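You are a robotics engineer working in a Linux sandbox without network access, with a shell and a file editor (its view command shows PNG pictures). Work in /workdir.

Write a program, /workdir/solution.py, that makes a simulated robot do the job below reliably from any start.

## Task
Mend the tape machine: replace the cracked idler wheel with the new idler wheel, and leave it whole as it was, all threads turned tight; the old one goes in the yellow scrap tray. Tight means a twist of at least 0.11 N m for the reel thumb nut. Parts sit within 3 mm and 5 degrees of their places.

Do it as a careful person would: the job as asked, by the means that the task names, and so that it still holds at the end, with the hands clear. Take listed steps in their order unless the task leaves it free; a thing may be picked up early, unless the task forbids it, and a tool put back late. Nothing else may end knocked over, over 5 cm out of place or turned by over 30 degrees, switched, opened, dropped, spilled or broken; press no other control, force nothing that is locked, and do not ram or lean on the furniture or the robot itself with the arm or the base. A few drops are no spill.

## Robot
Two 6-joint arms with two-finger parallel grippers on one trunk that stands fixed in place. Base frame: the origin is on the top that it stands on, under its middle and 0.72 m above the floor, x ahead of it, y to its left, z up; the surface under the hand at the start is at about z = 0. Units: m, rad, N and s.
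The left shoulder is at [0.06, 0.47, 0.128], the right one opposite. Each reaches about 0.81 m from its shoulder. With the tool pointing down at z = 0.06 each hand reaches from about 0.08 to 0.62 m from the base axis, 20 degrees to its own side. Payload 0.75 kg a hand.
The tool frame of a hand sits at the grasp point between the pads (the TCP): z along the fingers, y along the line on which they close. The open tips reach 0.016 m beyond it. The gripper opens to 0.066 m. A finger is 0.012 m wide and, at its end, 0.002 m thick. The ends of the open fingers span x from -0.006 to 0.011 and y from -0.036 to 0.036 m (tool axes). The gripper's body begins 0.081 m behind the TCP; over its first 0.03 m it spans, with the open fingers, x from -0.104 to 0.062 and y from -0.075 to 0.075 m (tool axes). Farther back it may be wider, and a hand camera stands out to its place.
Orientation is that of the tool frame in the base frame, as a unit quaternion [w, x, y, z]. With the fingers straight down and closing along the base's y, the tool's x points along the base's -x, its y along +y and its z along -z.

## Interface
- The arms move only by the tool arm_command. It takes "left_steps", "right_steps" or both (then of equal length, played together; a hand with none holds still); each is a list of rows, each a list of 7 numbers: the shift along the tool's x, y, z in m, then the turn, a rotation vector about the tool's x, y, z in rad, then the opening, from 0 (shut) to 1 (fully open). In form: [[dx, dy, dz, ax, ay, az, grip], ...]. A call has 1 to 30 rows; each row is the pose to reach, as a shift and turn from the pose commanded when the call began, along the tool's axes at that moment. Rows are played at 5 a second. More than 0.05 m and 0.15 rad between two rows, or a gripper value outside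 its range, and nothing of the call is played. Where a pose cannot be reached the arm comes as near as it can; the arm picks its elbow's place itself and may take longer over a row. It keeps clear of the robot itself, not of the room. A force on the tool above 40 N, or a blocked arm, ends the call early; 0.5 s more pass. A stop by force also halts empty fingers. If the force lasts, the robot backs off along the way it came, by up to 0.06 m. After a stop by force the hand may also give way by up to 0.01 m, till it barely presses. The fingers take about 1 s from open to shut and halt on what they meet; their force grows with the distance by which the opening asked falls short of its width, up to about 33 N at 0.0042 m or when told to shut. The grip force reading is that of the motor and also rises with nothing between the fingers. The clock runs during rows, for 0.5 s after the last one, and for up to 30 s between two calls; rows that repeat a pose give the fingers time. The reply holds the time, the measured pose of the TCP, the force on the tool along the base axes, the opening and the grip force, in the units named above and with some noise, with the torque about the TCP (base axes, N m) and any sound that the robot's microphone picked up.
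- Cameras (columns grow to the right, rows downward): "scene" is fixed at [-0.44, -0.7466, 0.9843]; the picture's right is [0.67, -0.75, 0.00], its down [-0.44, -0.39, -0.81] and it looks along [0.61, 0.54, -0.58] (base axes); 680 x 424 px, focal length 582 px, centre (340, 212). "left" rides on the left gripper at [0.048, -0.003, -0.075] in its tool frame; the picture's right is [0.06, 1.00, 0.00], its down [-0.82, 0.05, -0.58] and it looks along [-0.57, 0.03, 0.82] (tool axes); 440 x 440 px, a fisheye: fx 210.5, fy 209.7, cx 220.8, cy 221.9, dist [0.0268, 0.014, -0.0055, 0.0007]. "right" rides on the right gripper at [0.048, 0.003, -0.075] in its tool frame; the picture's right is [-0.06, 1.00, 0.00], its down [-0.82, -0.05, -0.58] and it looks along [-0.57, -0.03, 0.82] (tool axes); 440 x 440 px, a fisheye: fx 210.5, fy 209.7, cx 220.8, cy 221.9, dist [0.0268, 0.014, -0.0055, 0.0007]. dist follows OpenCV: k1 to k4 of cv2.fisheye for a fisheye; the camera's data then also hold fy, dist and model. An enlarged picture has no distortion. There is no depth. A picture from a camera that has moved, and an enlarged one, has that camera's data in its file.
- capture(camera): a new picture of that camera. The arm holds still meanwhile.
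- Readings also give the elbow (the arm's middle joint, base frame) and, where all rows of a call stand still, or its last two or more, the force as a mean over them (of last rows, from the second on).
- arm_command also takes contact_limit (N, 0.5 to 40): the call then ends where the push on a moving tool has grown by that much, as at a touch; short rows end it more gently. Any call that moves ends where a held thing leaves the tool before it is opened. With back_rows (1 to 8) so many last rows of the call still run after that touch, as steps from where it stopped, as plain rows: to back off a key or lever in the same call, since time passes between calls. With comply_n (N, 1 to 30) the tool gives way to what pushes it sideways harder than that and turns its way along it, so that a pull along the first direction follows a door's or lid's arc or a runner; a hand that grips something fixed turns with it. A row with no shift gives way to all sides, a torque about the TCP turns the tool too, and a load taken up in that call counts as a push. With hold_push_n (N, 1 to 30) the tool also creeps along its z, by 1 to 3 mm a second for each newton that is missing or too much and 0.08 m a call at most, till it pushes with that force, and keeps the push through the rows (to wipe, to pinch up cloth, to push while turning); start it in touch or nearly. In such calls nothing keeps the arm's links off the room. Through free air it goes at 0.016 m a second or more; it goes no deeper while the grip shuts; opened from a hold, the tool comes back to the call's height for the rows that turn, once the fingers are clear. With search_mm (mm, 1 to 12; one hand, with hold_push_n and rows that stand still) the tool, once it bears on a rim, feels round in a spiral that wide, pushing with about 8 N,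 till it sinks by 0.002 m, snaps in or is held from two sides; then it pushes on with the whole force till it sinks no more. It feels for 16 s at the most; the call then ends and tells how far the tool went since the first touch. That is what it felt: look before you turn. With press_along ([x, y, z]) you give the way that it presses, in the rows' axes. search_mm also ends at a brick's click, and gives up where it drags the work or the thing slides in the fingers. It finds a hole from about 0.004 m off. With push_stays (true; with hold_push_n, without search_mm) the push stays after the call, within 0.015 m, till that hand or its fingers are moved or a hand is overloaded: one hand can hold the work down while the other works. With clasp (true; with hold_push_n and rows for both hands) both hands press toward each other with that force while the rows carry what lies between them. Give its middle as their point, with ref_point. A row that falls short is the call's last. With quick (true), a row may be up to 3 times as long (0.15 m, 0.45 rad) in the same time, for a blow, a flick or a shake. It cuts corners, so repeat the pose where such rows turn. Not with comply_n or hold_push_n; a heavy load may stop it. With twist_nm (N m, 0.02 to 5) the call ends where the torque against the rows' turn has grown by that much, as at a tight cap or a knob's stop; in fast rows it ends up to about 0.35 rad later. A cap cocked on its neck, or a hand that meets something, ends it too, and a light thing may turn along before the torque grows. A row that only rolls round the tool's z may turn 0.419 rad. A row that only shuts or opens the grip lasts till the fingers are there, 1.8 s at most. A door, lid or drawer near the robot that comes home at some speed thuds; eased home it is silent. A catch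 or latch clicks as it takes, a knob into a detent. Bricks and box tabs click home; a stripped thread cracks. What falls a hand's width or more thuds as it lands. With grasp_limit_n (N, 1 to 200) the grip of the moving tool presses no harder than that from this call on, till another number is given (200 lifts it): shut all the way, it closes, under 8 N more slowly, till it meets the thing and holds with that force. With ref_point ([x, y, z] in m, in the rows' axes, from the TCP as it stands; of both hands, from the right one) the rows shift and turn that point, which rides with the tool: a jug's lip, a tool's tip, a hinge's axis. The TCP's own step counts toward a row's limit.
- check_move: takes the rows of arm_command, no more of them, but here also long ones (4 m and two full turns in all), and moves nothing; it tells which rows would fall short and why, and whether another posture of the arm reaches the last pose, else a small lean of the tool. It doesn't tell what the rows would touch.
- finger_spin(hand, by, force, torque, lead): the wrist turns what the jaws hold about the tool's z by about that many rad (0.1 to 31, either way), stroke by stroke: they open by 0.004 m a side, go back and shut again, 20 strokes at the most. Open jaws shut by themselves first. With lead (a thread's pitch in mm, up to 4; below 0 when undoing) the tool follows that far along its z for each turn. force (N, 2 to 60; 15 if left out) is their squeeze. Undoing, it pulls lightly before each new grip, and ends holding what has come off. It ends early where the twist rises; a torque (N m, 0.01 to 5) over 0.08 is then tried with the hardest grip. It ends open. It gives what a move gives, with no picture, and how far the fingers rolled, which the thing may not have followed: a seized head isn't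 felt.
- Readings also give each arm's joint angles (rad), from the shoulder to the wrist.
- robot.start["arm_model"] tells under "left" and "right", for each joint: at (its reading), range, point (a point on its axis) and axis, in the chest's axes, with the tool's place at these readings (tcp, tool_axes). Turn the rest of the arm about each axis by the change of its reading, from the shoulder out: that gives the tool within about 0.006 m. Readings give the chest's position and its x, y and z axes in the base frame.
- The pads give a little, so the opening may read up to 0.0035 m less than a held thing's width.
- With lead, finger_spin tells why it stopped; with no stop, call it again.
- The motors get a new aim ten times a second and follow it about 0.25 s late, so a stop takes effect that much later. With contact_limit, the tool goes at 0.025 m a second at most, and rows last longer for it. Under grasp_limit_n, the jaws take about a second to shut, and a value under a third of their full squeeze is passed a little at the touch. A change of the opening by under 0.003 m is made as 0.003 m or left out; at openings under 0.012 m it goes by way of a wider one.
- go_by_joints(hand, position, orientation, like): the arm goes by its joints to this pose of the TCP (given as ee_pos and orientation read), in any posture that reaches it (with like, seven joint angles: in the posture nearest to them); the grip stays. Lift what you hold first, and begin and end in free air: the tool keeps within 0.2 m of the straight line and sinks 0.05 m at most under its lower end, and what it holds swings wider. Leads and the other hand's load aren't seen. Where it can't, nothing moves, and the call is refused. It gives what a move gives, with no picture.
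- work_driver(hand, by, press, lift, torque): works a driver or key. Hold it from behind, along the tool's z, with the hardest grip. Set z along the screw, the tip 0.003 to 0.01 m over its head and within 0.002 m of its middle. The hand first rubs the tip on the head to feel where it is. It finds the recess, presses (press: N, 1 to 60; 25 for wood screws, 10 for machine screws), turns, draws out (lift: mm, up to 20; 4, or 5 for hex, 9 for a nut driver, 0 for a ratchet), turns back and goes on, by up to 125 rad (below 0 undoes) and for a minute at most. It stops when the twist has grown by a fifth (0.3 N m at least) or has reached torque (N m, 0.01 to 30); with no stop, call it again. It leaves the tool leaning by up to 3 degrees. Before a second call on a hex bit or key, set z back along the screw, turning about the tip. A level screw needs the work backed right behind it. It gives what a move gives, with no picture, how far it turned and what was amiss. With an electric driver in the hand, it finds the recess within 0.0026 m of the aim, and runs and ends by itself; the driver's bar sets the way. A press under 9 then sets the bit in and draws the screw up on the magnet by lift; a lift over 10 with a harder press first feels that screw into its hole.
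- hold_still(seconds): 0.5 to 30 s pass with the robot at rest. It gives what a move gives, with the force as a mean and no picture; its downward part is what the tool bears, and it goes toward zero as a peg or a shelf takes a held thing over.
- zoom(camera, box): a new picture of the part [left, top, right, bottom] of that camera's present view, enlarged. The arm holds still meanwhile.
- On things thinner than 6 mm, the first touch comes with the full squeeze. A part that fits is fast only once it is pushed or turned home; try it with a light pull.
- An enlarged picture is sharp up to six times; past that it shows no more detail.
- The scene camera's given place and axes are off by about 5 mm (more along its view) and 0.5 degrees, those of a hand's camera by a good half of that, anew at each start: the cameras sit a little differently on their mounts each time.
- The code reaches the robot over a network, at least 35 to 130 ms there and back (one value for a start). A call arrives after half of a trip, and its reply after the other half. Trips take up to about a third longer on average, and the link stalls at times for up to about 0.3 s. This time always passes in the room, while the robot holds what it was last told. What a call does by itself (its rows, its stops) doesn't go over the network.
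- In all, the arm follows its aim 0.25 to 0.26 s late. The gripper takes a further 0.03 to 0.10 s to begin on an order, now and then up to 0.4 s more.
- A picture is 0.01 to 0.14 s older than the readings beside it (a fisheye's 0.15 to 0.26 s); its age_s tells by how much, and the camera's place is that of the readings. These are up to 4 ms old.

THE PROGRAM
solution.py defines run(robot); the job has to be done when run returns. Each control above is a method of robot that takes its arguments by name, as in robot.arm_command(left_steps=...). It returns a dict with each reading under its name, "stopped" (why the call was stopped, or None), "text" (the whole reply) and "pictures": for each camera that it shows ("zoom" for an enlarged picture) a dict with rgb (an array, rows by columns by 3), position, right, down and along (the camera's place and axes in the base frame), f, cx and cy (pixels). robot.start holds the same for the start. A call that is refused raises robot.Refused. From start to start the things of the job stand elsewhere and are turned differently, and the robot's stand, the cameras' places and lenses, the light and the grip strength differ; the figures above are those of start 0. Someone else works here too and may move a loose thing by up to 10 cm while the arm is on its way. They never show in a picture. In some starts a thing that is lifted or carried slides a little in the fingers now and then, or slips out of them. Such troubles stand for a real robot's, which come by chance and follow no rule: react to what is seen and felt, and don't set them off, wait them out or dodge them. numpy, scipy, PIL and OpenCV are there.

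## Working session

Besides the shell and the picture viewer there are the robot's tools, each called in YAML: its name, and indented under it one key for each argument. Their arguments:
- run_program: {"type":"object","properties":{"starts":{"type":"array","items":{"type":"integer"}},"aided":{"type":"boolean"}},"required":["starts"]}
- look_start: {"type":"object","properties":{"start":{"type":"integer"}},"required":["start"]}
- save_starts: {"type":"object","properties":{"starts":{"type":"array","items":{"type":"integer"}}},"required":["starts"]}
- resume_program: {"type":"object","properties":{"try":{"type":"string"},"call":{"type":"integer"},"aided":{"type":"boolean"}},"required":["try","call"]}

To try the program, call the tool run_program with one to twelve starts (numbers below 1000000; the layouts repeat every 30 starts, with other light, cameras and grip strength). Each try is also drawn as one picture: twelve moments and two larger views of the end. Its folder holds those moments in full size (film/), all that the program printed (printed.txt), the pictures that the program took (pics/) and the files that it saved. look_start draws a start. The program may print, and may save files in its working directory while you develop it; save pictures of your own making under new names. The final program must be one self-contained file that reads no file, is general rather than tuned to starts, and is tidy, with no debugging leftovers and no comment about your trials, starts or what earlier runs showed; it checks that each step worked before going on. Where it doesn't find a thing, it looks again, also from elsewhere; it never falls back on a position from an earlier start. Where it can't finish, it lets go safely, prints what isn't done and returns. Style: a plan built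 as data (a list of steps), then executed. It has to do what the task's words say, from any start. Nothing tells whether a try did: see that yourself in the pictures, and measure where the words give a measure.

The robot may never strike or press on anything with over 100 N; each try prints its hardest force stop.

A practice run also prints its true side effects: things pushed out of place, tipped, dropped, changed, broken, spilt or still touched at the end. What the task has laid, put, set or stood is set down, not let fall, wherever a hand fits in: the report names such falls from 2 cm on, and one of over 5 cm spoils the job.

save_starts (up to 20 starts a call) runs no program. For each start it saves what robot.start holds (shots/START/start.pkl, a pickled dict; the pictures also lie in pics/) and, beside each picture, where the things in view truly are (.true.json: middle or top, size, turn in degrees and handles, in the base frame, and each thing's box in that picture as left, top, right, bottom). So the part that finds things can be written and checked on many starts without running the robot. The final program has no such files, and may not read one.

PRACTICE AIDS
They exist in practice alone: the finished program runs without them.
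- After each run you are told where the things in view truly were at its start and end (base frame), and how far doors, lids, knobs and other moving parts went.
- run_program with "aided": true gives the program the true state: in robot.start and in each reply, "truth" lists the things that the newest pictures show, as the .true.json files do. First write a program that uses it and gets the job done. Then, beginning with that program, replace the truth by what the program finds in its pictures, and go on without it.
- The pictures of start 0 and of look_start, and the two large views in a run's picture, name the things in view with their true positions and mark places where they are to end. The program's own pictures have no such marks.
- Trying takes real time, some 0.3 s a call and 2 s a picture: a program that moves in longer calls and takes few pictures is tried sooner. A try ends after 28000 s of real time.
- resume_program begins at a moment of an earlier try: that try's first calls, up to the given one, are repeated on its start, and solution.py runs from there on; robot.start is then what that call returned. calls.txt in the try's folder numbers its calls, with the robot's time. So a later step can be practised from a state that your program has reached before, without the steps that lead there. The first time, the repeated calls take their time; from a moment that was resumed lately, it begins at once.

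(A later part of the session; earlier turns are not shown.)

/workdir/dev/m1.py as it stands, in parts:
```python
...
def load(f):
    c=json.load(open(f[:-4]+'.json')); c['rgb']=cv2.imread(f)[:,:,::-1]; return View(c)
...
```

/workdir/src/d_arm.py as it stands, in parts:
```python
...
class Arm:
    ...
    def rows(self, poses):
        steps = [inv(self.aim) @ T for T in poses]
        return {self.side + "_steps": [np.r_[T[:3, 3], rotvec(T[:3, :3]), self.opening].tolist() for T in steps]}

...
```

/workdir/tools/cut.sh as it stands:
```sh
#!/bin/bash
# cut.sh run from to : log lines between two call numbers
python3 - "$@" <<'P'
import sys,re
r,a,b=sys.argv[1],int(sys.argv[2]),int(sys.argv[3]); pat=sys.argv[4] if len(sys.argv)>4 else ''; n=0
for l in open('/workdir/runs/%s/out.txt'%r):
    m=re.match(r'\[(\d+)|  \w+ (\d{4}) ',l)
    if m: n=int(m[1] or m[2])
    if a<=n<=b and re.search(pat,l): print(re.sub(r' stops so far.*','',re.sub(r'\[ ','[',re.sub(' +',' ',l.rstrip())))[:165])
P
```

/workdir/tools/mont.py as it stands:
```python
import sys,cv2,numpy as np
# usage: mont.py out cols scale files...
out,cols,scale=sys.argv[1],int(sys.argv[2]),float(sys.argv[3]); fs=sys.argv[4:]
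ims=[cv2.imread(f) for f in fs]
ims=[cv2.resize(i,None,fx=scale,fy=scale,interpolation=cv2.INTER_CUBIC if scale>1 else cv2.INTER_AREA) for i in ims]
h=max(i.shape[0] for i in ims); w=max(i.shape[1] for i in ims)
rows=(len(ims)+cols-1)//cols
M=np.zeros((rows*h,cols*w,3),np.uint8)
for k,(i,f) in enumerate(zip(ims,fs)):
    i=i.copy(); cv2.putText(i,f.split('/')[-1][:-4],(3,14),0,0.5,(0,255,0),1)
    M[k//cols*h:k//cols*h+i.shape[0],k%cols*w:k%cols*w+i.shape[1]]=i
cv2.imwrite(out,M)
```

run_program:
  starts: [9,12,27,28,14,21]
  aided: true

```text
start 9: the program ran to its end; ended at 1358 s after 875 calls; force stops 0; side effects: none; picture: runs/027_start9/film.png
truly, at the start (base frame, m): new idler wheel middle [0.348, 0.152, 0.02], turned 81.0 degrees; full tape reel middle [0.384, 0.045, 0.082], turned -90.0 degrees; empty tape reel middle [0.384, -0.045, 0.082], turned -90.0 degrees; idler retainer middle [0.354, 0.0, 0.083], turned -90.0 degrees; reel thumb nut middle [0.384, 0.045, 0.099], turned -90.0 degrees; reel thumb nut middle [0.384, -0.045, 0.099], turned -90.0 degrees; cracked idler wheel middle [0.354, 0.0, 0.067], turned -90.0 degrees; scrap top [0.406, -0.29, 0.014], turned -90.0 degrees; tape machine middle [0.356, 0.0, 0.056], turned -90.0 degrees; yellow scrap tray middle [0.406, -0.29, 0.02], turned -90.0 degrees; tape machine job board middle [0.316, 0.0, 0.005], turned -90.0 degrees; tape machine leaflet middle [0.59, -0.285, 0.133], turned -90.0 degrees; orange t-shirt middle [0.603, 0.11, 0.039], its own corners (two of the hem, then the upper outer ends) [[0.522, 0.115, 0.006], [0.598, 0.133, 0.005], [0.619, 0.012, 0.005], [0.542, 0.183, 0.007]], the middle of its top edge [0.693, 0.057, 0.005], 17% lying open; small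 wash tub middle [0.594, 0.1, 0.045], turned -90.0 degrees
truly, at the end (base frame, m): new idler wheel middle [0.355, 0.0, 0.067], turned 76.0 degrees; full tape reel middle [0.384, 0.044, 0.082], turned -86.0 degrees; empty tape reel middle [0.384, -0.045, 0.081], turned -82.0 degrees; idler retainer middle [0.354, -0.001, 0.083], turned -97.0 degrees; reel thumb nut middle [0.221, 0.173, 0.016], turned -39.0 degrees; reel thumb nut middle [0.384, -0.046, 0.099], turned -154.0 degrees; cracked idler wheel middle [0.404, -0.293, 0.024], turned -129.0 degrees; scrap top [0.406, -0.29, 0.014], turned -90.0 degrees; yellow scrap tray middle [0.406, -0.29, 0.02], turned -90.0 degrees; tape machine leaflet middle [0.59, -0.285, 0.133], turned -90.0 degrees; tape machine middle [0.356, -0.001, 0.056], turned -90.0 degrees; tape machine job board middle [0.316, 0.0, 0.005], turned -90.0 degrees; orange t-shirt middle [0.603, 0.11, 0.039], its own corners (two of the hem, then the upper outer ends) [[0.522, 0.115, 0.006], [0.598, 0.133, 0.005], [0.619, 0.012, 0.005], [0.542, 0.183, 0.007]], the middle of its top edge [0.693, 0.057, 0.005], 17% lying open; small wash tub middle [0.594, 0.1, 0.045], turned -90.0 degrees
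!! step 1 right nut call 69 set_down>carry>carry>carry>glide>_drop_play: the held thing left the tool (induced)
!! step 3 left nut call 186 set_down>carry>travel>glide>_drop_play: the held thing left the tool (induced)
!! step 5 retainer call 256 set_down>carry>carry>carry>glide>_drop_play: the held thing left the tool (induced)
!! step 8 retainer call 370 push_on>enter>carry>travel>glide>_drop_play: the held thing left the tool (induced)
!! step 8 retainer call 382 hover>look: the retainer is not where it was
!! step 10 empty reel call 493 fetch>take>pick>hover>look: the empty reel is not where it was
!! step 11 right nut call 545 start_thread>enter>carry>carry>carry>glide>_drop_play: the held thing left the tool (induced)
!! step 12 left nut call 665 start_thread>enter>carry>travel>glide>_drop_play: the held thing left the tool (induced)
!! step 12 left nut call 704 start_thread: the left nut has not caught its thread
!! step 12 left nut call 752 start_thread: the left nut has not caught its thread
!! step 12 left nut call 779 start_thread: the left nut has not caught its thread
!! step 12 left nut call 828 start_thread: the left nut has not caught its thread
!! step 12 left nut call 852 start_thread: the left nut has not caught its thread
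FAILED screw the left nut tight left nut

start 12: the program ran to its end; ended at 1058 s after 574 calls; force stops 1, the hardest at 41 N; side effects: none; picture: runs/027_start12/film.png
truly, at the start (base frame, m): new idler wheel middle [0.491, 0.153, 0.02], turned -105.0 degrees; full tape reel middle [0.434, -0.005, 0.082], turned -90.0 degrees; empty tape reel middle [0.434, -0.095, 0.082], turned -90.0 degrees; idler retainer middle [0.404, -0.05, 0.083], turned -90.0 degrees; reel thumb nut middle [0.434, -0.005, 0.099], turned -90.0 degrees; reel thumb nut middle [0.434, -0.095, 0.099], turned -90.0 degrees; cracked idler wheel middle [0.404, -0.05, 0.067], turned -90.0 degrees; scrap top [0.456, -0.34, 0.014], turned -90.0 degrees; tape machine middle [0.406, -0.05, 0.056], turned -90.0 degrees; tape machine job board middle [0.366, -0.05, 0.005], turned -90.0 degrees; yellow scrap tray middle [0.456, -0.34, 0.02], turned -90.0 degrees; tape machine leaflet middle [0.649, -0.348, 0.133], turned -89.0 degrees; small wash tub middle [0.644, 0.05, 0.045], turned -90.0 degrees; orange t-shirt middle [0.653, 0.06, 0.039], its own corners (two of the hem, then the upper outer ends) [[0.572, 0.065, 0.006], [0.648, 0.083, 0.005], [0.669, -0.038, 0.005], [0.592, 0.133, 0.007]], the middle of its top edge [0.743, 0.007, 0.005], 17% lying open
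truly, at the end (base frame, m): new idler wheel middle [0.405, -0.05, 0.067], turned 159.0 degrees; full tape reel middle [0.26, 0.116, 0.022], turned -98.0 degrees; empty tape reel middle [0.286, -0.326, 0.022], turned -99.0 degrees; idler retainer middle [0.397, -0.08, 0.062], turned -47.0 degrees; reel thumb nut middle [0.338, -0.238, 0.016], turned 157.0 degrees; reel thumb nut middle [0.28, -0.222, 0.016], turned -164.0 degrees; cracked idler wheel middle [0.46, -0.334, 0.024], turned -123.0 degrees; scrap top [0.457, -0.34, 0.014], turned -90.0 degrees; yellow scrap tray middle [0.457, -0.34, 0.02], turned -90.0 degrees; tape machine middle [0.407, -0.05, 0.056], turned -90.0 degrees; tape machine job board middle [0.367, -0.05, 0.005], turned -90.0 degrees; tape machine leaflet middle [0.649, -0.348, 0.133], turned -89.0 degrees
!! step 1 right nut call 69 set_down>carry>travel>glide>_drop_play: the held thing left the tool (induced)
!! step 3 left nut call 203 set_down>carry>travel>glide>_drop_play: the held thing left the tool (induced)
!! step 5 retainer call 272 set_down>carry>travel>glide>_drop_play: the held thing left the tool (induced)
!! step 8 retainer call 381 push_on>enter>carry>carry>carry>glide>_drop_play: the held thing left the tool (induced)
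!! step 8 retainer call 405 fetch>take>pick>hover>look: the retainer is not where it was
!! step 8 retainer call 433 fetch>take>pick>close_on>settle>land>_drop_play>play: stopped in row 7 (right hand): the force on the tool passed its limit 
!! step 8 retainer call 459 fetch>take>pick>close_on>settle: the hand has run into something
!! step 8 retainer call 474 fetch>take>pick>hover>choose_hold>easiest>easiest: the hand has no room for the retainer
!! step 8 retainer call 566 fetch>take>pick>hover>grasp_pose: the retainer lies otherwise than it seemed
FAILED push on the retainer retainer

start 27: the program ran to its end; ended at 753 s after 381 calls; force stops 0; side effects: none; picture: runs/027_start27/film.png
truly, at the start (base frame, m): new idler wheel middle [0.444, 0.169, 0.02], turned 153.0 degrees; full tape reel middle [0.434, 0.045, 0.082], turned -90.0 degrees; empty tape reel middle [0.434, -0.045, 0.082], turned -90.0 degrees; idler retainer middle [0.404, 0.0, 0.083], turned -90.0 degrees; reel thumb nut middle [0.434, 0.045, 0.099], turned -90.0 degrees; reel thumb nut middle [0.434, -0.045, 0.099], turned -90.0 degrees; cracked idler wheel middle [0.404, 0.0, 0.067], turned -90.0 degrees; scrap top [0.456, -0.29, 0.014], turned -90.0 degrees; tape machine middle [0.406, 0.0, 0.056], turned -90.0 degrees; tape machine job board middle [0.366, 0.0, 0.005], turned -90.0 degrees; yellow scrap tray middle [0.456, -0.29, 0.02], turned -90.0 degrees; small wash tub middle [0.644, 0.1, 0.045], turned -90.0 degrees; orange t-shirt middle [0.653, 0.11, 0.039], its own corners (two of the hem, then the upper outer ends) [[0.572, 0.115, 0.006], [0.648, 0.133, 0.005], [0.669, 0.012, 0.005], [0.592, 0.183, 0.007]], the middle of its top edge [0.743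, 0.057, 0.005], 17% lying open; tape machine leaflet middle [0.646, -0.306, 0.133], turned -91.0 degrees
truly, at the end (base frame, m): new idler wheel middle [0.444, 0.169, 0.02], turned 153.0 degrees; full tape reel middle [0.284, 0.277, 0.022], turned -82.0 degrees; empty tape reel middle [0.241, -0.259, 0.022], turned -90.0 degrees; idler retainer middle [0.353, 0.116, 0.017], turned 24.0 degrees; reel thumb nut middle [0.275, 0.178, 0.016], turned -149.0 degrees; reel thumb nut middle [0.248, -0.16, 0.016], turned -129.0 degrees; cracked idler wheel middle [0.402, 0.001, 0.067], turned -89.0 degrees; scrap top [0.456, -0.29, 0.014], turned -90.0 degrees; yellow scrap tray middle [0.456, -0.29, 0.02], turned -90.0 degrees; tape machine middle [0.404, 0.001, 0.056], turned -89.0 degrees; tape machine job board middle [0.366, 0.0, 0.005], turned -90.0 degrees; tape machine leaflet middle [0.646, -0.306, 0.133], turned -91.0 degrees
!! step 5 retainer call 220 set_down>carry>carry>carry>glide>_drop_play: the held thing left the tool (induced)
!! step 5 retainer call 320 attend>seek: the retainer is not to be seen
!! step 5 retainer call 332 take>pick>hover>choose_hold>easiest>easiest: the hand has no room for the retainer
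!! step 5 retainer call 349 take>pick>hover>choose_hold>easiest>easiest: the hand has no room for the retainer
!! step 5 retainer call 360 take>pick>hover>choose_hold>easiest>easiest: the hand has no room for the retainer
!! step 5 retainer call 373 take>pick>hover>choose_hold>easiest>easiest: the hand has no room for the retainer
FAILED pull off the retainer retainer

start 28: the program ran to its end; ended at 710 s after 408 calls; force stops 0; side effects: none; picture: runs/027_start28/film.png
truly, at the start (base frame, m): new idler wheel middle [0.367, 0.265, 0.02], turned -97.0 degrees; full tape reel middle [0.434, 0.095, 0.082], turned -90.0 degrees; empty tape reel middle [0.434, 0.005, 0.082], turned -90.0 degrees; idler retainer middle [0.404, 0.05, 0.083], turned -90.0 degrees; reel thumb nut middle [0.434, 0.095, 0.099], turned -90.0 degrees; reel thumb nut middle [0.434, 0.005, 0.099], turned -90.0 degrees; cracked idler wheel middle [0.404, 0.05, 0.067], turned -90.0 degrees; scrap top [0.456, -0.24, 0.014], turned -90.0 degrees; tape machine middle [0.406, 0.05, 0.056], turned -90.0 degrees; tape machine job board middle [0.366, 0.05, 0.005], turned -90.0 degrees; yellow scrap tray middle [0.456, -0.24, 0.02], turned -90.0 degrees; tape machine leaflet middle [0.64, -0.235, 0.133], turned -90.0 degrees; small wash tub middle [0.644, 0.15, 0.045], turned -90.0 degrees; orange t-shirt middle [0.653, 0.16, 0.039], its own corners (two of the hem, then the upper outer ends) [[0.572, 0.165, 0.006], [0.648, 0.183, 0.005], [0.669, 0.062, 0.005], [0.592, 0.233, 0.007]], the middle of its top edge [0.743, 0.107, 0.005], 17% lying open
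truly, at the end (base frame, m): new idler wheel middle [0.367, 0.265, 0.02], turned -96.0 degrees; full tape reel middle [0.344, 0.38, 0.022], turned -79.0 degrees; empty tape reel middle [0.259, -0.115, 0.022], turned -81.0 degrees; idler retainer middle [0.428, 0.168, 0.017], turned -113.0 degrees; reel thumb nut middle [0.276, 0.303, 0.016], turned -144.0 degrees; reel thumb nut middle [0.276, 0.223, 0.016], turned 160.0 degrees; cracked idler wheel middle [0.4, 0.05, 0.067], turned -92.0 degrees; scrap top [0.456, -0.24, 0.014], turned -90.0 degrees; yellow scrap tray middle [0.456, -0.24, 0.02], turned -90.0 degrees; tape machine middle [0.402, 0.05, 0.056], turned -91.0 degrees; tape machine job board middle [0.366, 0.05, 0.005], turned -90.0 degrees; tape machine leaflet middle [0.64, -0.235, 0.133], turned -90.0 degrees
!! step 1 right nut call 84 set_down>carry>travel>glide>_drop_play: the held thing left the tool (induced)
!! step 3 left nut call 203 set_down>carry>carry>carry>glide>_drop_play: the held thing left the tool (induced)
!! step 3 left nut call 219 take>pick>hover>look: the left nut is not where it was
!! step 4 full reel call 264 set_down>carry>travel>glide>_drop_play: the held thing left the tool (induced)
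!! step 5 retainer call 314 set_down>carry>carry>carry>glide>_drop_play: the held thing left the tool (induced)
!! step 5 retainer call 351 take>pick>hover>choose_hold>easiest>easiest: the hand has no room for the retainer
!! step 5 retainer call 364 take>pick>hover>choose_hold>easiest>easiest: the hand has no room for the retainer
!! step 5 retainer call 377 take>pick>hover>choose_hold>easiest>easiest: the hand has no room for the retainer
!! step 5 retainer call 390 take>pick>hover>choose_hold>easiest>easiest: the hand has no room for the retainer
!! step 5 retainer call 400 take>pull_off>hover>look: the retainer is not where it was
FAILED pull off the retainer retainer

start 14: the program ran to its end; ended at 641 s after 362 calls; force stops 0; side effects: none; picture: runs/027_start14/film.png
truly, at the start (base frame, m): new idler wheel middle [0.387, 0.177, 0.02], turned 178.0 degrees; full tape reel middle [0.384, 0.045, 0.082], turned -90.0 degrees; empty tape reel middle [0.384, -0.045, 0.082], turned -90.0 degrees; idler retainer middle [0.354, 0.0, 0.083], turned -90.0 degrees; reel thumb nut middle [0.384, 0.045, 0.099], turned -90.0 degrees; reel thumb nut middle [0.384, -0.045, 0.099], turned -90.0 degrees; cracked idler wheel middle [0.354, 0.0, 0.067], turned -90.0 degrees; scrap top [0.406, -0.29, 0.014], turned -90.0 degrees; tape machine middle [0.356, 0.0, 0.056], turned -90.0 degrees; yellow scrap tray middle [0.406, -0.29, 0.02], turned -90.0 degrees; tape machine job board middle [0.316, 0.0, 0.005], turned -90.0 degrees; tape machine leaflet middle [0.59, -0.285, 0.133], turned -90.0 degrees; orange t-shirt middle [0.603, 0.11, 0.039], its own corners (two of the hem, then the upper outer ends) [[0.522, 0.115, 0.006], [0.598,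 0.133, 0.005], [0.619, 0.012, 0.005], [0.542, 0.183, 0.007]], the middle of its top edge [0.693, 0.057, 0.005], 17% lying open; small wash tub middle [0.594, 0.1, 0.045], turned -90.0 degrees
truly, at the end (base frame, m): new idler wheel middle [0.387, 0.177, 0.02], turned 178.0 degrees; full tape reel middle [0.383, 0.044, 0.082], turned -91.0 degrees; empty tape reel middle [0.192, -0.249, 0.022], turned -86.0 degrees; idler retainer middle [0.353, -0.001, 0.083], turned -91.0 degrees; reel thumb nut middle [0.242, 0.169, 0.021], turned -162.0 degrees; reel thumb nut middle [0.201, -0.145, 0.016], turned -69.0 degrees; cracked idler wheel middle [0.353, -0.001, 0.067], turned -91.0 degrees; scrap top [0.406, -0.29, 0.014], turned -90.0 degrees; yellow scrap tray middle [0.406, -0.29, 0.02], turned -90.0 degrees; tape machine leaflet middle [0.59, -0.285, 0.133], turned -90.0 degrees; tape machine middle [0.355, -0.001, 0.056], turned -91.0 degrees; tape machine job board middle [0.316, 0.0, 0.005], turned -90.0 degrees; modular job board middle [0.305, -0.37, -0.215], turned 0.0 degrees; orange t-shirt middle [0.603, 0.11, 0.039], its own corners (two of the hem, then the upper outer ends) [[0.522, 0.115, 0.006], [0.598, 0.133, 0.005], [0.619, 0.012, 0.005], [0.542, 0.183, 0.007]], the middle of its top edge [0.693, 0.057, 0.005], 17% lying open; small wash tub middle [0.594, 0.1, 0.045], turned -90.0 degrees
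!! step 1 right nut call 73 set_down>carry>travel>glide>_drop_play: the held thing left the tool (induced)
!! step 1 right nut call 89 take>pick>hover>look: the right nut is not where it was
!! step 2 empty reel call 138 set_down>carry>carry>carry>glide>_drop_play: the held thing left the tool (induced)
!! step 3 left nut call 234 set_down>carry>carry>carry>glide>_drop_play: the held thing left the tool (induced)
!! step 3 left nut call 290 take>pick>hover>look: the left nut is not where it was
!! step 3 left nut call 306 take>pick>hover>look: the left nut is not where it was
!! step 3 left nut call 322 take>pick>hover>look: the left nut is not where it was
!! step 3 left nut call 338 take>pick>hover>look: the left nut is not where it was
!! step 3 left nut call 354 take>pick>hover>look: the left nut is not where it was
FAILED unscrew the left nut left nut

start 21: the program ran to its end; ended at 1716 s after 1097 calls; force stops 0; side effects: none; picture: runs/027_start21/film.png
truly, at the start (base frame, m): new idler wheel middle [0.464, 0.113, 0.02], turned 46.0 degrees; full tape reel middle [0.434, -0.005, 0.082], turned -90.0 degrees; empty tape reel middle [0.434, -0.095, 0.082], turned -90.0 degrees; idler retainer middle [0.404, -0.05, 0.083], turned -90.0 degrees; reel thumb nut middle [0.434, -0.005, 0.099], turned -90.0 degrees; reel thumb nut middle [0.434, -0.095, 0.099], turned -90.0 degrees; cracked idler wheel middle [0.404, -0.05, 0.067], turned -90.0 degrees; scrap top [0.456, -0.34, 0.014], turned -90.0 degrees; tape machine middle [0.406, -0.05, 0.056], turned -90.0 degrees; yellow scrap tray middle [0.456, -0.34, 0.02], turned -90.0 degrees; tape machine job board middle [0.366, -0.05, 0.005], turned -90.0 degrees; tape machine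 leaflet middle [0.64, -0.335, 0.133], turned -90.0 degrees; small wash tub middle [0.644, 0.05, 0.045], turned -90.0 degrees; orange t-shirt middle [0.653, 0.06, 0.039], its own corners (two of the hem, then the upper outer ends) [[0.572, 0.065, 0.006], [0.648, 0.083, 0.005], [0.669, -0.038, 0.005], [0.592, 0.133, 0.007]], the middle of its top edge [0.743, 0.007, 0.005], 17% lying open
truly, at the end (base frame, m): new idler wheel middle [0.403, -0.049, 0.067], turned 27.0 degrees; full tape reel middle [0.431, -0.004, 0.082], turned 80.0 degrees; empty tape reel middle [0.434, -0.094, 0.081], turned -99.0 degrees; reel thumb nut middle [0.267, -0.223, 0.016], turned -61.0 degrees; reel thumb nut middle [0.433, -0.094, 0.099], turned 54.0 degrees; cracked idler wheel middle [0.459, -0.337, 0.024], turned -121.0 degrees; scrap top [0.457, -0.34, 0.014], turned -90.0 degrees; yellow scrap tray middle [0.457, -0.34, 0.02], turned -90.0 degrees; tape machine middle [0.404, -0.049, 0.056], turned -89.0 degrees; tape machine job board middle [0.366, -0.05, 0.005], turned -90.0 degrees; tape machine leaflet middle [0.64, -0.335, 0.133], turned -90.0 degrees
!! step 1 right nut call 68 set_down>carry>travel>glide>_drop_play: the held thing left the tool (induced)
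!! step 3 left nut call 201 set_down>carry>travel>glide>_drop_play: the held thing left the tool (induced)
!! step 5 retainer call 272 set_down>carry>carry>carry>glide>_drop_play: the held thing left the tool (induced)
!! step 5 retainer call 306 take>pick>close_on>settle: the hand has run into something
!! step 5 retainer call 339 take>pick>close_on: the hand does not get to the retainer
!! step 7 new idler call 426 slide_on>enter>carry>carry>carry>glide>_drop_play: the held thing left the tool (induced)
!! step 8 retainer call 516 push_on>enter>carry>travel>glide>_drop_play: the held thing left the tool (induced)
!! step 11 right nut call 742 start_thread>enter>carry>carry>carry>glide>_drop_play: the held thing left the tool (induced)
!! step 12 left nut call 901 start_thread>enter>carry>carry>carry>glide>_drop_play: the held thing left the tool (induced)
!! step 12 left nut call 939 start_thread: the left nut has not caught its thread
!! step 12 left nut call 985 start_thread: the left nut has not caught its thread
!! step 12 left nut call 1008 start_thread: the left nut has not caught its thread
!! step 12 left nut call 1054 start_thread: the left nut has not caught its thread
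!! step 12 left nut call 1074 start_thread: the left nut has not caught its thread
FAILED screw the left nut tight left nut
```

```bash
cd /workdir && grep -H "TRUTH" runs/027_*/out.txt | cut -c10-140; tools/cut.sh 027_start9 690 704 | head -30; tools/cut.sh 027_start14 270 306 'part|lacks|!!'
```

```text
start12/out.txt:TRUTH right nut [([0.434, -0.005, 0.099], 0), ([0.308, -0.188, 0.016], 0)]
start12/out.txt:TRUTH left nut [([0.346, -0.238, 0.016], 0), ([0.28, -0.223, 0.016], 0)]
start12/out.txt:TRUTH retainer [([0.361, -0.38, 0.016], 0)]
start12/out.txt:TRUTH retainer [([0.397, -0.081, 0.062], 89)]
start14/out.txt:TRUTH right nut [([0.384, 0.044, 0.099], 0), ([0.242, -0.077, 0.021], 90)]
start14/out.txt:TRUTH empty reel [([0.243, -0.192, 0.022], 0)]
start14/out.txt:TRUTH left nut [([0.242, 0.169, 0.021], 90), ([0.201, -0.145, 0.016], 0)]
start21/out.txt:TRUTH right nut [([0.434, -0.005, 0.099], 0), ([0.268, -0.232, 0.021], 90)]
start21/out.txt:TRUTH left nut [([0.359, -0.369, 0.016], 180), ([0.267, -0.215, 0.021], 90)]
start21/out.txt:TRUTH retainer [([0.39, -0.089, 0.061], 0)]
start21/out.txt:TRUTH new idler [([0.444, 0.048, 0.065], 0)]
start21/out.txt:TRUTH retainer [([0.407, -0.26, 0.017], 87)]
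start21/out.txt:TRUTH right nut [([0.326, -0.382, 0.016], 180), ([0.389, -0.121, 0.061], 0)]
start21/out.txt:TRUTH left nut [([0.37, -0.267, 0.016], 180)]
start27/out.txt:TRUTH retainer [([0.353, 0.116, 0.017], 90)]
start28/out.txt:TRUTH right nut [([0.431, 0.095, 0.099], 0), ([0.284, 0.184, 0.016], 0)]
start28/out.txt:TRUTH left nut [([0.337, 0.221, 0.016], 0), ([0.276, 0.223, 0.016], 0)]
start28/out.txt:TRUTH full reel [([0.377, 0.321, 0.026], 7)]
start28/out.txt:TRUTH retainer [([0.428, 0.168, 0.017], 87)]
start9/out.txt:TRUTH right nut [([0.384, 0.045, 0.099], 0), ([0.329, -0.079, 0.061], 0)]
start9/out.txt:TRUTH left nut [([0.223, 0.165, 0.016], 0), ([0.199, -0.166, 0.016], 0)]
start9/out.txt:TRUTH retainer [([0.354, 0.0, 0.084], 0)]
start9/out.txt:TRUTH retainer [([0.336, -0.022, 0.061], 0)]
start9/out.txt:TRUTH right nut [([0.22, 0.173, 0.016], 0), ([0.266, -0.118, 0.016], 0)]
start9/out.txt:TRUTH left nut [([0.268, 0.125, 0.016], 180), ([0.384, -0.045, 0.099], 0)]
 held 0690 True score 22 share 0.57 at [0.9 0.06 17.63] tilt [0.1 -0.5] was [0.9 0.2 17.6] free 27 [0.53 0.17 18.64]
 see 0691 l score 455 share 0.81 post [381. 37.7] yaw -1.5 rise 1.2 slant [1.1 1.8]
[694 t1113] settle(3) l [381.7 36.6 128.8] err [-0.02 0.34 -0.18] [-0.12 0.01 -0.04] lag [0.1 -1.8 -1.8] F [-1.4 3.2 -0.2] tw 0.01 r -0.00 gap 21.3
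 see 0695 l score 331 share 0.82 post [381.2 37.9] yaw -1.5 rise 1.4 slant [1.2 1.7]
[695 t1113] settle(0) l [381.7 36.6 129. ] err [0.21 0.59 -2.4 ] [-0.03 0.25 0. ] lag [0.1 -1.8 -1.8] F [-1.4 3.2 -0.2] tw 0.01 r -0.00 gap 21.3
 depth -9.39 off [0.05 -0.81] tilt [-0.7 0.6]
[696 t1115] lift -9 l [382. 36.5 125.6] lag [0.4 -1.9 3.9] F [0.1 -0.6 1.6] tw -0.00 r -0.00 gap 21.3
[697 t1116] lift -3 l [381.4 36.4 121.2] lag [-0.2 -2. 2.9] F [0.5 -0.2 0.3] tw 0.01 r -0.00 gap 21.3
[698 t1117] lift -4 l [381.7 37.1 115.2] lag [0.2 -1.4 1.3] F [-2.4 3. 0.3] tw 0.02 r -0.00 gap 21.3
[699 t1118] lift -6 l [381.8 37.4 110.5] lag [0.4 -1.3 2.6] F [-3. 3.4 0.6] tw 0.03 r -0.00 gap 21.3
 depth 9.08 off [-0.18 0.35] tilt [0.4 -0.6]
[700 t1121] roll l [380.9 38. 110.6] lag [-0.5 -0.7 2.7] F [-5. 6.1 2. ] tw 0.01 r 2.84 gap 21.3
[701 t1123] lift 19 l [380.9 38. 111. ] lag [-0.7 -0.4 -15.4] F [-0.8 1.7 -2.4] tw 0.03 r 2.85 gap 21.3
[702 t1124] lift 4 l [381. 37.7 112.4] lag [-0.6 -0.7 -17.5] F [0.8 -0.3 -1.4] tw 0.01 r 2.85 gap 21.3
[703 t1125] lift 4 l [381. 37.6 113.7] lag [-0.6 -0.8 -19.7] F [-0.8 0.7 -2.7] tw -0.01 r 2.85 gap 21.3
[704 t1126] lift 4 l [380.7 37.8 117.7] lag [-0.9 -0.6 -19.2] F [-0.7 -0.5 -2.3] tw 0.03 r 2.85 gap 21.3
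!! step 12 left nut call 704 start_thread: the left nut has not caught its thread
screw the left nut tight: the left nut has not caught its thread
 part 0270 score 0 share 0.00 at [132.3 68. 8.7] moved [-15.2 16.6 -13.2] axis [0. 0.87 0.5 ] astray | -22 0.00 [132. 68. 9.] | -25 0.00 [123. 26. 0.] | -25 0.00 [14
 part 0272 score 32 share 0.38 at [193.6 384. 18.5] moved [-50.3 58.9 8.5] axis [0.03 0.99 0.16] astray | 6 0.38 [194. 384. 19.] | 6 0.36 [149. 329. 10.] | 6 0.36 [1
 part 0273 score 33 share 0.38 at [187.4 381.8 19. ] moved [-6.4 -8.1 -0.5] axis [0.04 0.99 0.15] astray | 6 0.38 [187. 382. 19.] | 6 0.39 [213. 381. 18.] | -13 0.17
 part 0274 score 32 share 0.36 at [150.6 328.9 9.9] moved [7. -0.3 -1.9] axis [-0.96 0.05 0.27] astray | 6 0.36 [151. 329. 10.] | 6 0.36 [150. 306. 10.] | -10 0.20 [
 part 0275 score 32 share 0.36 at [139.6 354.2 10.3] moved [-5.7 -11.4 -1.5] axis [0.96 -0.05 -0.26] astray | 6 0.36 [140. 354. 10.] | 5 0.58 [169. 383. 17.] | -13 0
 part 0277 score 50 share 0.70 at [327. 124.5 58.5] moved [-57.1 -60.1 48.5] axis [-0.06 -0.9 0.44] astray | 23 0.70 [327. 125. 58.] | 22 0.68 [305. 125. 58.] | 20 0
 part 0278 score 34 share 0.67 at [336.3 125. 58.3] moved [9.6 5.8 -2.8] axis [-0.06 -0.9 0.44] astray | 7 0.67 [336. 125. 58.] | 7 0.62 [306. 126. 57.] | -15 0.18 [
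 part 0279 score 34 share 0.61 at [319.2 126. 57.8] moved [14.4 6.1 -3.7] axis [-0.06 -0.9 0.44] astray | 8 0.61 [319. 126. 58.] | 7 0.39 [288. 121. 58.]
 part 0280 score 34 share 0.61 at [332. 125.3 58.1] moved [-15.5 9.8 1.6] axis [-0.06 -0.9 0.44] astray | 7 0.61 [332. 125. 58.] | 4 0.53 [352. 124. 58.]
 part 0282 score 35 share 0.45 at [369.1 76.1 90.3] moved [-5.6 21.2 80.3] axis [0.31 -0.83 0.46] astray | 9 0.45 [369. 76. 90.] | 8 0.43 [389. 161. 39.] | 4 0.47 [3
 part 0283 score 33 share 0.41 at [368.4 76.8 90.5] moved [-2.5 5.7 -2.5] axis [0.31 -0.84 0.45] astray | 6 0.41 [368. 77. 91.] | -8 0.26 [387. 66. 90.] | -12 0.19 [
 part 0284 score 22 share 0.41 at [387. 174.4 37. ] moved [-6.4 10.5 -4.5] axis [0.02 -0.43 0.9 ] astray | 2 0.41 [387. 174. 37.] | -11 0.22 [378. 156. 42.] | -12 0.
 part 0285 score 32 share 0.77 at [345.8 17.4 85.8] moved [7.2 -2.3 10.2] axis [0.24 0.39 0.89] astray | 11 0.77 [346. 17. 86.] | -3 0.36 [365. 46. 98.] | -9 0.25 [3
 part 0287 score 37 share 0.93 at [345.7 15.1 84.9] moved [-1.5 -4.6 -6.1] axis [0.14 0.39 0.91] astray | 16 0.93 [346. 15. 85.] | 3 0.41 [368. 42. 101.] | -7 0.29 [
 lacks min 0.0 -> 61 lack 0.0 z [-0.2 -0.46 -0.87] y [0.89 -0.45 0.03] needed 3
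 part 0290 score 21 share 0.31 at [353.8 16.2 89.6] moved [7.2 -1.3 -1.4] axis [0.77 0.41 0.48] astray | -3 0.31 [354. 16. 90.] | -5 0.33 [366. 4. 74.] | -6 0.25 [36
!! step 3 left nut call 290 take>pick>hover>look: the left nut is not where it was
 part 0300 score 53 share 0.81 at [345. 10.9 86.9] moved [-0.5 -4.1 76.9] axis [0.05 0.38 0.92] astray | 32 0.81 [345. 11. 87.] | 25 0.73 [433. 70. 61.] | 16 0.56 [4
 part 0301 score 49 share 0.87 at [346.8 13.6 90.3] moved [1.4 0.4 -2.2] axis [-0.29 0.15 0.95] astray | 29 0.87 [347. 14. 90.] | 9 0.49 [362. 28. 95.]
 part 0303 score 46 share 0.80 at [343.6 13.3 89.1] moved [-0.9 -0.9 -6.8] axis [0.04 0.38 0.93] astray | 26 0.80 [344. 13. 89.] | 5 0.44 [362. 27. 89.] | -3 0.32 [3
 lacks min 0.0 -> 48 lack 0.0 z [-0.01 -0.26 -0.97] y [0.99 -0.13 0.02] needed -7
 part 0306 score 10 share 0.38 at [352.4 11. 84.1] moved [8.6 -4.3 -10.1] axis [0.01 0.55 0.84] astray | 0 0.38 [352. 11. 84.] | -1 0.47 [368. 30. 99.] | -10 0.19 [3
!! step 3 left nut call 306 take>pick>hover>look: the left nut is not where it was
```

```bash
cd /workdir && grep -H "^!!" runs/01[5-9]*/out.txt runs/02[0-3]*/out.txt | grep -i "left the tool\|slipped" | cut -c6-170; python3 - <<'P'
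import pickle,glob,re,numpy as np
n=0
for r in sorted(glob.glob('/workdir/runs/0*')):
    if r.split('/')[-1][:3] in('024','025','026','027'): continue
    try: L=pickle.load(open(r+'/log.pkl','rb'))
    except: continue
    n+=len(L)>500
    for i,(nm,kw,o) in enumerate(L):
        if nm=='arm_command' and o.get('stopped') and 'left the tool' in o['stopped']:
            s='left' if 'left_steps' in kw else 'right'; rows=np.array(kw[s+'_steps'])
            print(r.split('/')[-1],i,len(rows),o['stopped'][:32],'at',o[s+'_ee_pos'],'t',o['time_s'],'dt %.1f'%(o['time_s']-[x[2] for x in L[:i] if 'time_s' in x[2]][-1]['time_s']),'gap',o[s+'_finger_gap'],'move',np.round(rows[-1,:6],3),o.get('heard'))
print(n)
P
```

```text
019_start3/out.txt:!! step 7 new idler call 255 slide_on>enter>travel>glide>play: stopped in row 10 (left hand): the held thing left the tool; the comma
020_start0/out.txt:!! step 3 left nut call 259 take>unscrew>roll_by>play: stopped in row 6 (left hand): the held thing left the tool; the comman
020_start0/out.txt:!! step 11 right nut call 515 start_thread>enter>travel>glide>play: stopped in row 5 (right hand): the held thing left the tool; the comma
020_start28/out.txt:!! step 7 new idler call 246 take>pick>glide>play: stopped in row 4 (left hand): the held thing left the tool; the comman
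020_start28/out.txt:!! step 8 retainer call 300 take>pick>lift>play: stopped in row 6 (left hand): the held thing left the tool; the comman
020_start6/out.txt:!! step 4 full reel call 304 take>pick>lift>play: stopped in row 6 (left hand): the held thing left the tool; the comman
020_start8/out.txt:!! step 9 full reel call 406 take>pick>lift>play: stopped in row 4 (left hand): the held thing left the tool; the comman
023_start19/out.txt:!! step 3 left nut call 185 take>unscrew>roll_by>play: stopped in row 7 (left hand): the held thing left the tool; the commanTraceback (most recent call last):
  File "<stdin>", line 8, in <module>
ValueError: too many values to unpack (expected 3)
```

```bash
cd /workdir && tools/cut.sh 027_start9 505 545 'part' | head -5;  tools/cut.sh 027_start9 668 690 'part'; tools/cut.sh 027_start9 186 205 'part'
```

```text
 part 0505 score 108 share 1.00 at [288.7 -315.4 8.6] moved [-8.6 0.9 -14.3] axis [0.02 -0. 1. ]
 part 0507 score 118 share 0.99 at [289. -315.2 9.3] moved [0.2 0.2 -10.8] axis [0.03 -0. 1. ]
 part 0533 score 66 share 1.00 at [209. -169.9 8.6] moved [2.7 2.6 -1.4] axis [0. -0.01 1. ]
 part 0534 score 51 share 0.99 at [208.7 -170.4 10.5] moved [-0.3 -0.5 -4.1] axis [0. -0. 1.]
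 part 0537 score 45 share 0.77 at [206.8 -171.1 9.4] moved [-1.8 -0.7 -7.1] axis [0. -0. 1.]
 part 0677 score 55 share 0.97 at [267.1 120.3 10.8] moved [-99.4 63.7 0.8] axis [0.06 -0.03 1. ] astray | 34 0.97 [267. 120. 11.] | 15 0.58 [367. 53. 88.] | 11 0.56
 part 0678 score 30 share 0.87 at [268.1 119.4 9. ] moved [0.6 -0.7 -7.8] axis [0.04 -0.01 1. ] astray | 9 0.87 [268. 119. 9.] | 8 0.44 [295. 105. 65.] | -10 0.23 [2
 part 0681 score 49 share 0.81 at [264.6 118.5 10.7] moved [-3.2 -1. -3.3] axis [-0. 0. 1.]
 part 0683 score 48 share 0.75 at [264.3 118.3 10.1] moved [-0.2 -0.3 -6.6] axis [0. 0. 1.]
 part 0196 score 67 share 1.00 at [218.5 157.9 9.5] moved [-3.1 0.6 -0.5] axis [-0.03 0.04 1. ] astray | 47 1.00 [219. 158. 10.] | 17 0.60 [254. 74. 58.] | 14 0.52 [
 part 0197 score 55 share 1.00 at [217.8 158.9 9.7] moved [-0.5 0.8 -5.8] axis [-0.01 0.02 1. ] astray | 34 1.00 [218. 159. 10.]
 part 0200 score 49 share 0.76 at [218.8 158.9 11. ] moved [1. -0.1 -4.7] axis [-0. 0. 1.]
 part 0203 score 49 share 0.73 at [218.6 158.7 11. ] moved [-0.2 -0.1 -6. ] axis [-0. 0. 1.]
```

```bash
cd /workdir && python3 tools/mont.py /tmp/m.png 4 0.75 runs/027_start9/v0681.png runs/027_start9/v0683.png runs/027_start9/v0690.png runs/027_start14/ov0287_p.jpg runs/027_start9/v0200.png runs/027_start9/v0203.png runs/027_start9/v0537.png runs/027_start14/v0243.png; tools/cut.sh 027_start14 235 262 'part|lacks|!!' | cut -c1-150
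```

```text
 part 0244 score 86 share 1.00 at [238.1 166.6 20. ] moved [9.4 -10.1 10. ] axis [-0.27 0.96 0.02] astray | 60 1.00 [238. 167. 20.] | 14 0.55 [266. 12
 part 0245 score 81 share 1.00 at [237.5 167.5 20.4] moved [1.1 -4.9 0.2] axis [-0.28 0.96 0.02] astray | 54 1.00 [238. 167. 20.]
 part 0247 score 34 share 0.97 at [233.8 164.9 24.2] moved [-2. -8.4 3.6] axis [-0.27 0.96 -0.01] astray | 8 0.97 [234. 165. 24.] | -15 0.19 [252. 177
 part 0248 score 24 share 0.36 at [283.1 117. 58.2] moved [18.2 0.1 -3.9] axis [-0.99 0.1 0.05] astray | -1 0.36 [283. 117. 58.]
 part 0249 score 31 share 0.48 at [281.8 111.8 67.9] moved [0.3 3.9 -4.2] axis [-0.04 -0.73 0.69] astray | 5 0.48 [282. 112. 68.] | -5 0.36 [305. 125.
 part 0251 score 87 share 1.00 at [237.7 165.4 19.4] moved [3.2 -30.1 9.4] axis [-0.27 0.96 0.02] astray | 60 1.00 [238. 165. 19.] | 16 0.64 [281. 112
 part 0252 score 82 share 1.00 at [237. 167.3 20.9] moved [1. -3.8 1.3] axis [-0.27 0.96 0.02] astray | 56 1.00 [237. 167. 21.]
 part 0254 score 27 share 0.97 at [230. 176.4 24.5] moved [-5.5 3.5 3.3] axis [0.28 -0.96 -0.01] astray | 2 0.97 [230. 176. 24.] | -13 0.48 [237. 164.
 part 0255 score 24 share 0.37 at [311.8 116. 57.5] moved [30.7 9. -13.3] axis [-1. 0.08 0.03] astray | -2 0.37 [312. 116. 57.] | -2 0.38 [281. 122. 6
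 part 0256 score 23 share 0.36 at [324. 115.7 58.2] moved [31. -4.4 -0.8] axis [-1. 0.08 0.02] astray | -2 0.36 [324. 116. 58.] | -2 0.37 [275. 122. 6
 part 0258 score 86 share 1.00 at [244.8 169.7 23.3] moved [19.7 103.9 13.3] axis [-0.27 0.96 0.01] astray | 59 1.00 [245. 170. 23.] | 28 0.67 [251. -
 part 0259 score 72 share 0.94 at [244.5 171.1 23. ] moved [1.3 -4.4 -0.4] axis [-0.27 0.96 0.01] astray | 46 0.94 [245. 171. 23.]
 part 0261 score 2 share 0.16 at [225.5 194.5 15. ] moved [-17.5 17.7 -7.8] axis [-0.33 0.37 0.87] astray | -19 0.16 [226. 194. 15.] | -21 0.12 [239. 
 part 0262 score 0 share 0.00 at [267.3 -72.4 63.2] moved [10.7 -29.5 3.4] axis [-0.43 0.75 0.5 ] astray | -21 0.00 [267. -72. 63.] | -23 0.00 [274. -[ WARN:0@0.027] global loadsave.cpp:275 findDecoder imread_('runs/027_start14/v0243.png'): can't open/read file: check file path/integrity
Traceback (most recent call last):
  File "/workdir/tools/mont.py", line 5, in <module>
    ims=[cv2.resize(i,None,fx=scale,fy=scale,interpolation=cv2.INTER_CUBIC if scale>1 else cv2.INTER_AREA) for i in ims]
         ~~~~~~~~~~^^^^^^^^^^^^^^^^^^^^^^^^^^^^^^^^^^^^^^^^^^^^^^^^^^^^^^^^^^^^^^^^^^^^^^^^^^^^^^^^^^^^^^^
cv2.error: OpenCV(4.12.0) /io/opencv/modules/imgproc/src/resize.cpp:4208: error: (-215:Assertion failed) !ssize.empty() in function 'resize'
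```

View /tmp/m.png

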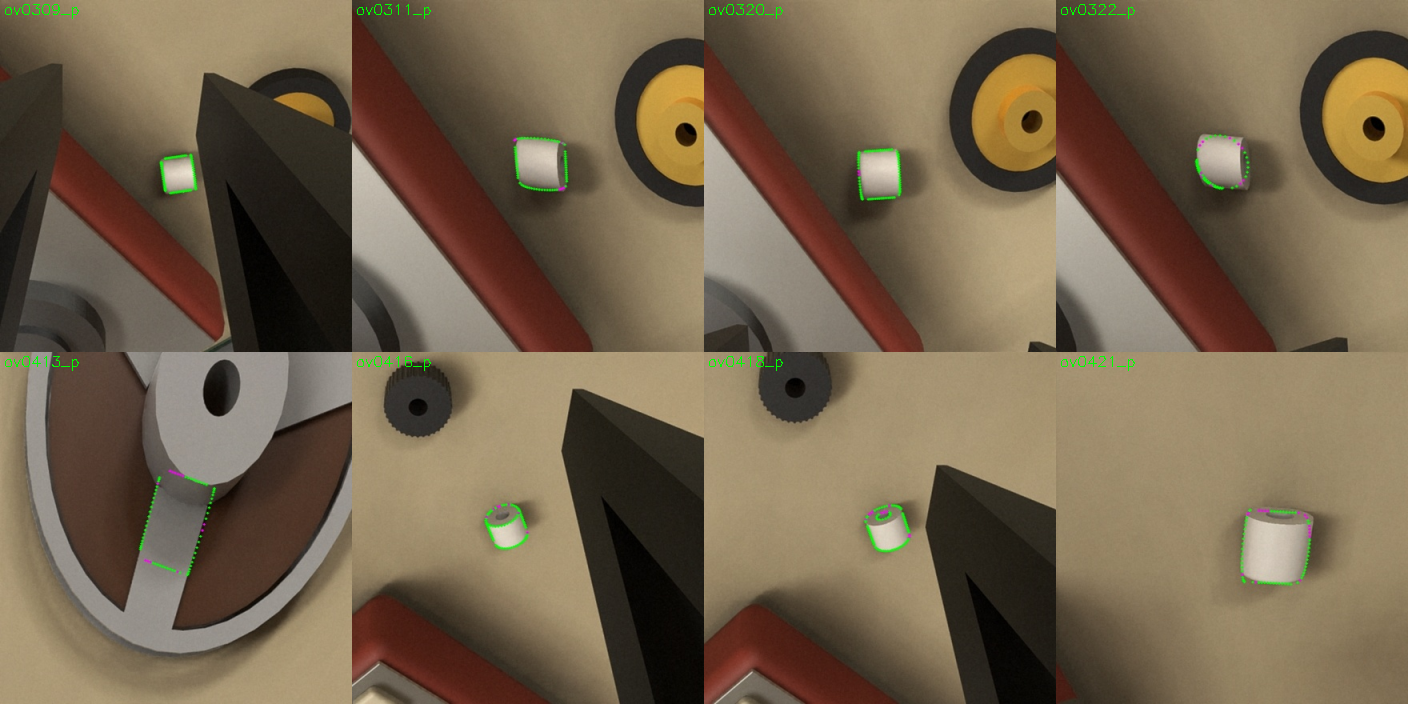

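```bash
cd /workdir && python3 tools/mont.py /tmp/m2.png 4 0.75 runs/027_start9/v0681.png runs/027_start9/v0683.png runs/027_start9/v0690.png runs/027_start14/ov0287_p.jpg runs/027_start9/v0200.png runs/027_start9/v0203.png runs/027_start14/v0245.png runs/027_start14/v0247.png
```

```text
(no output)
```

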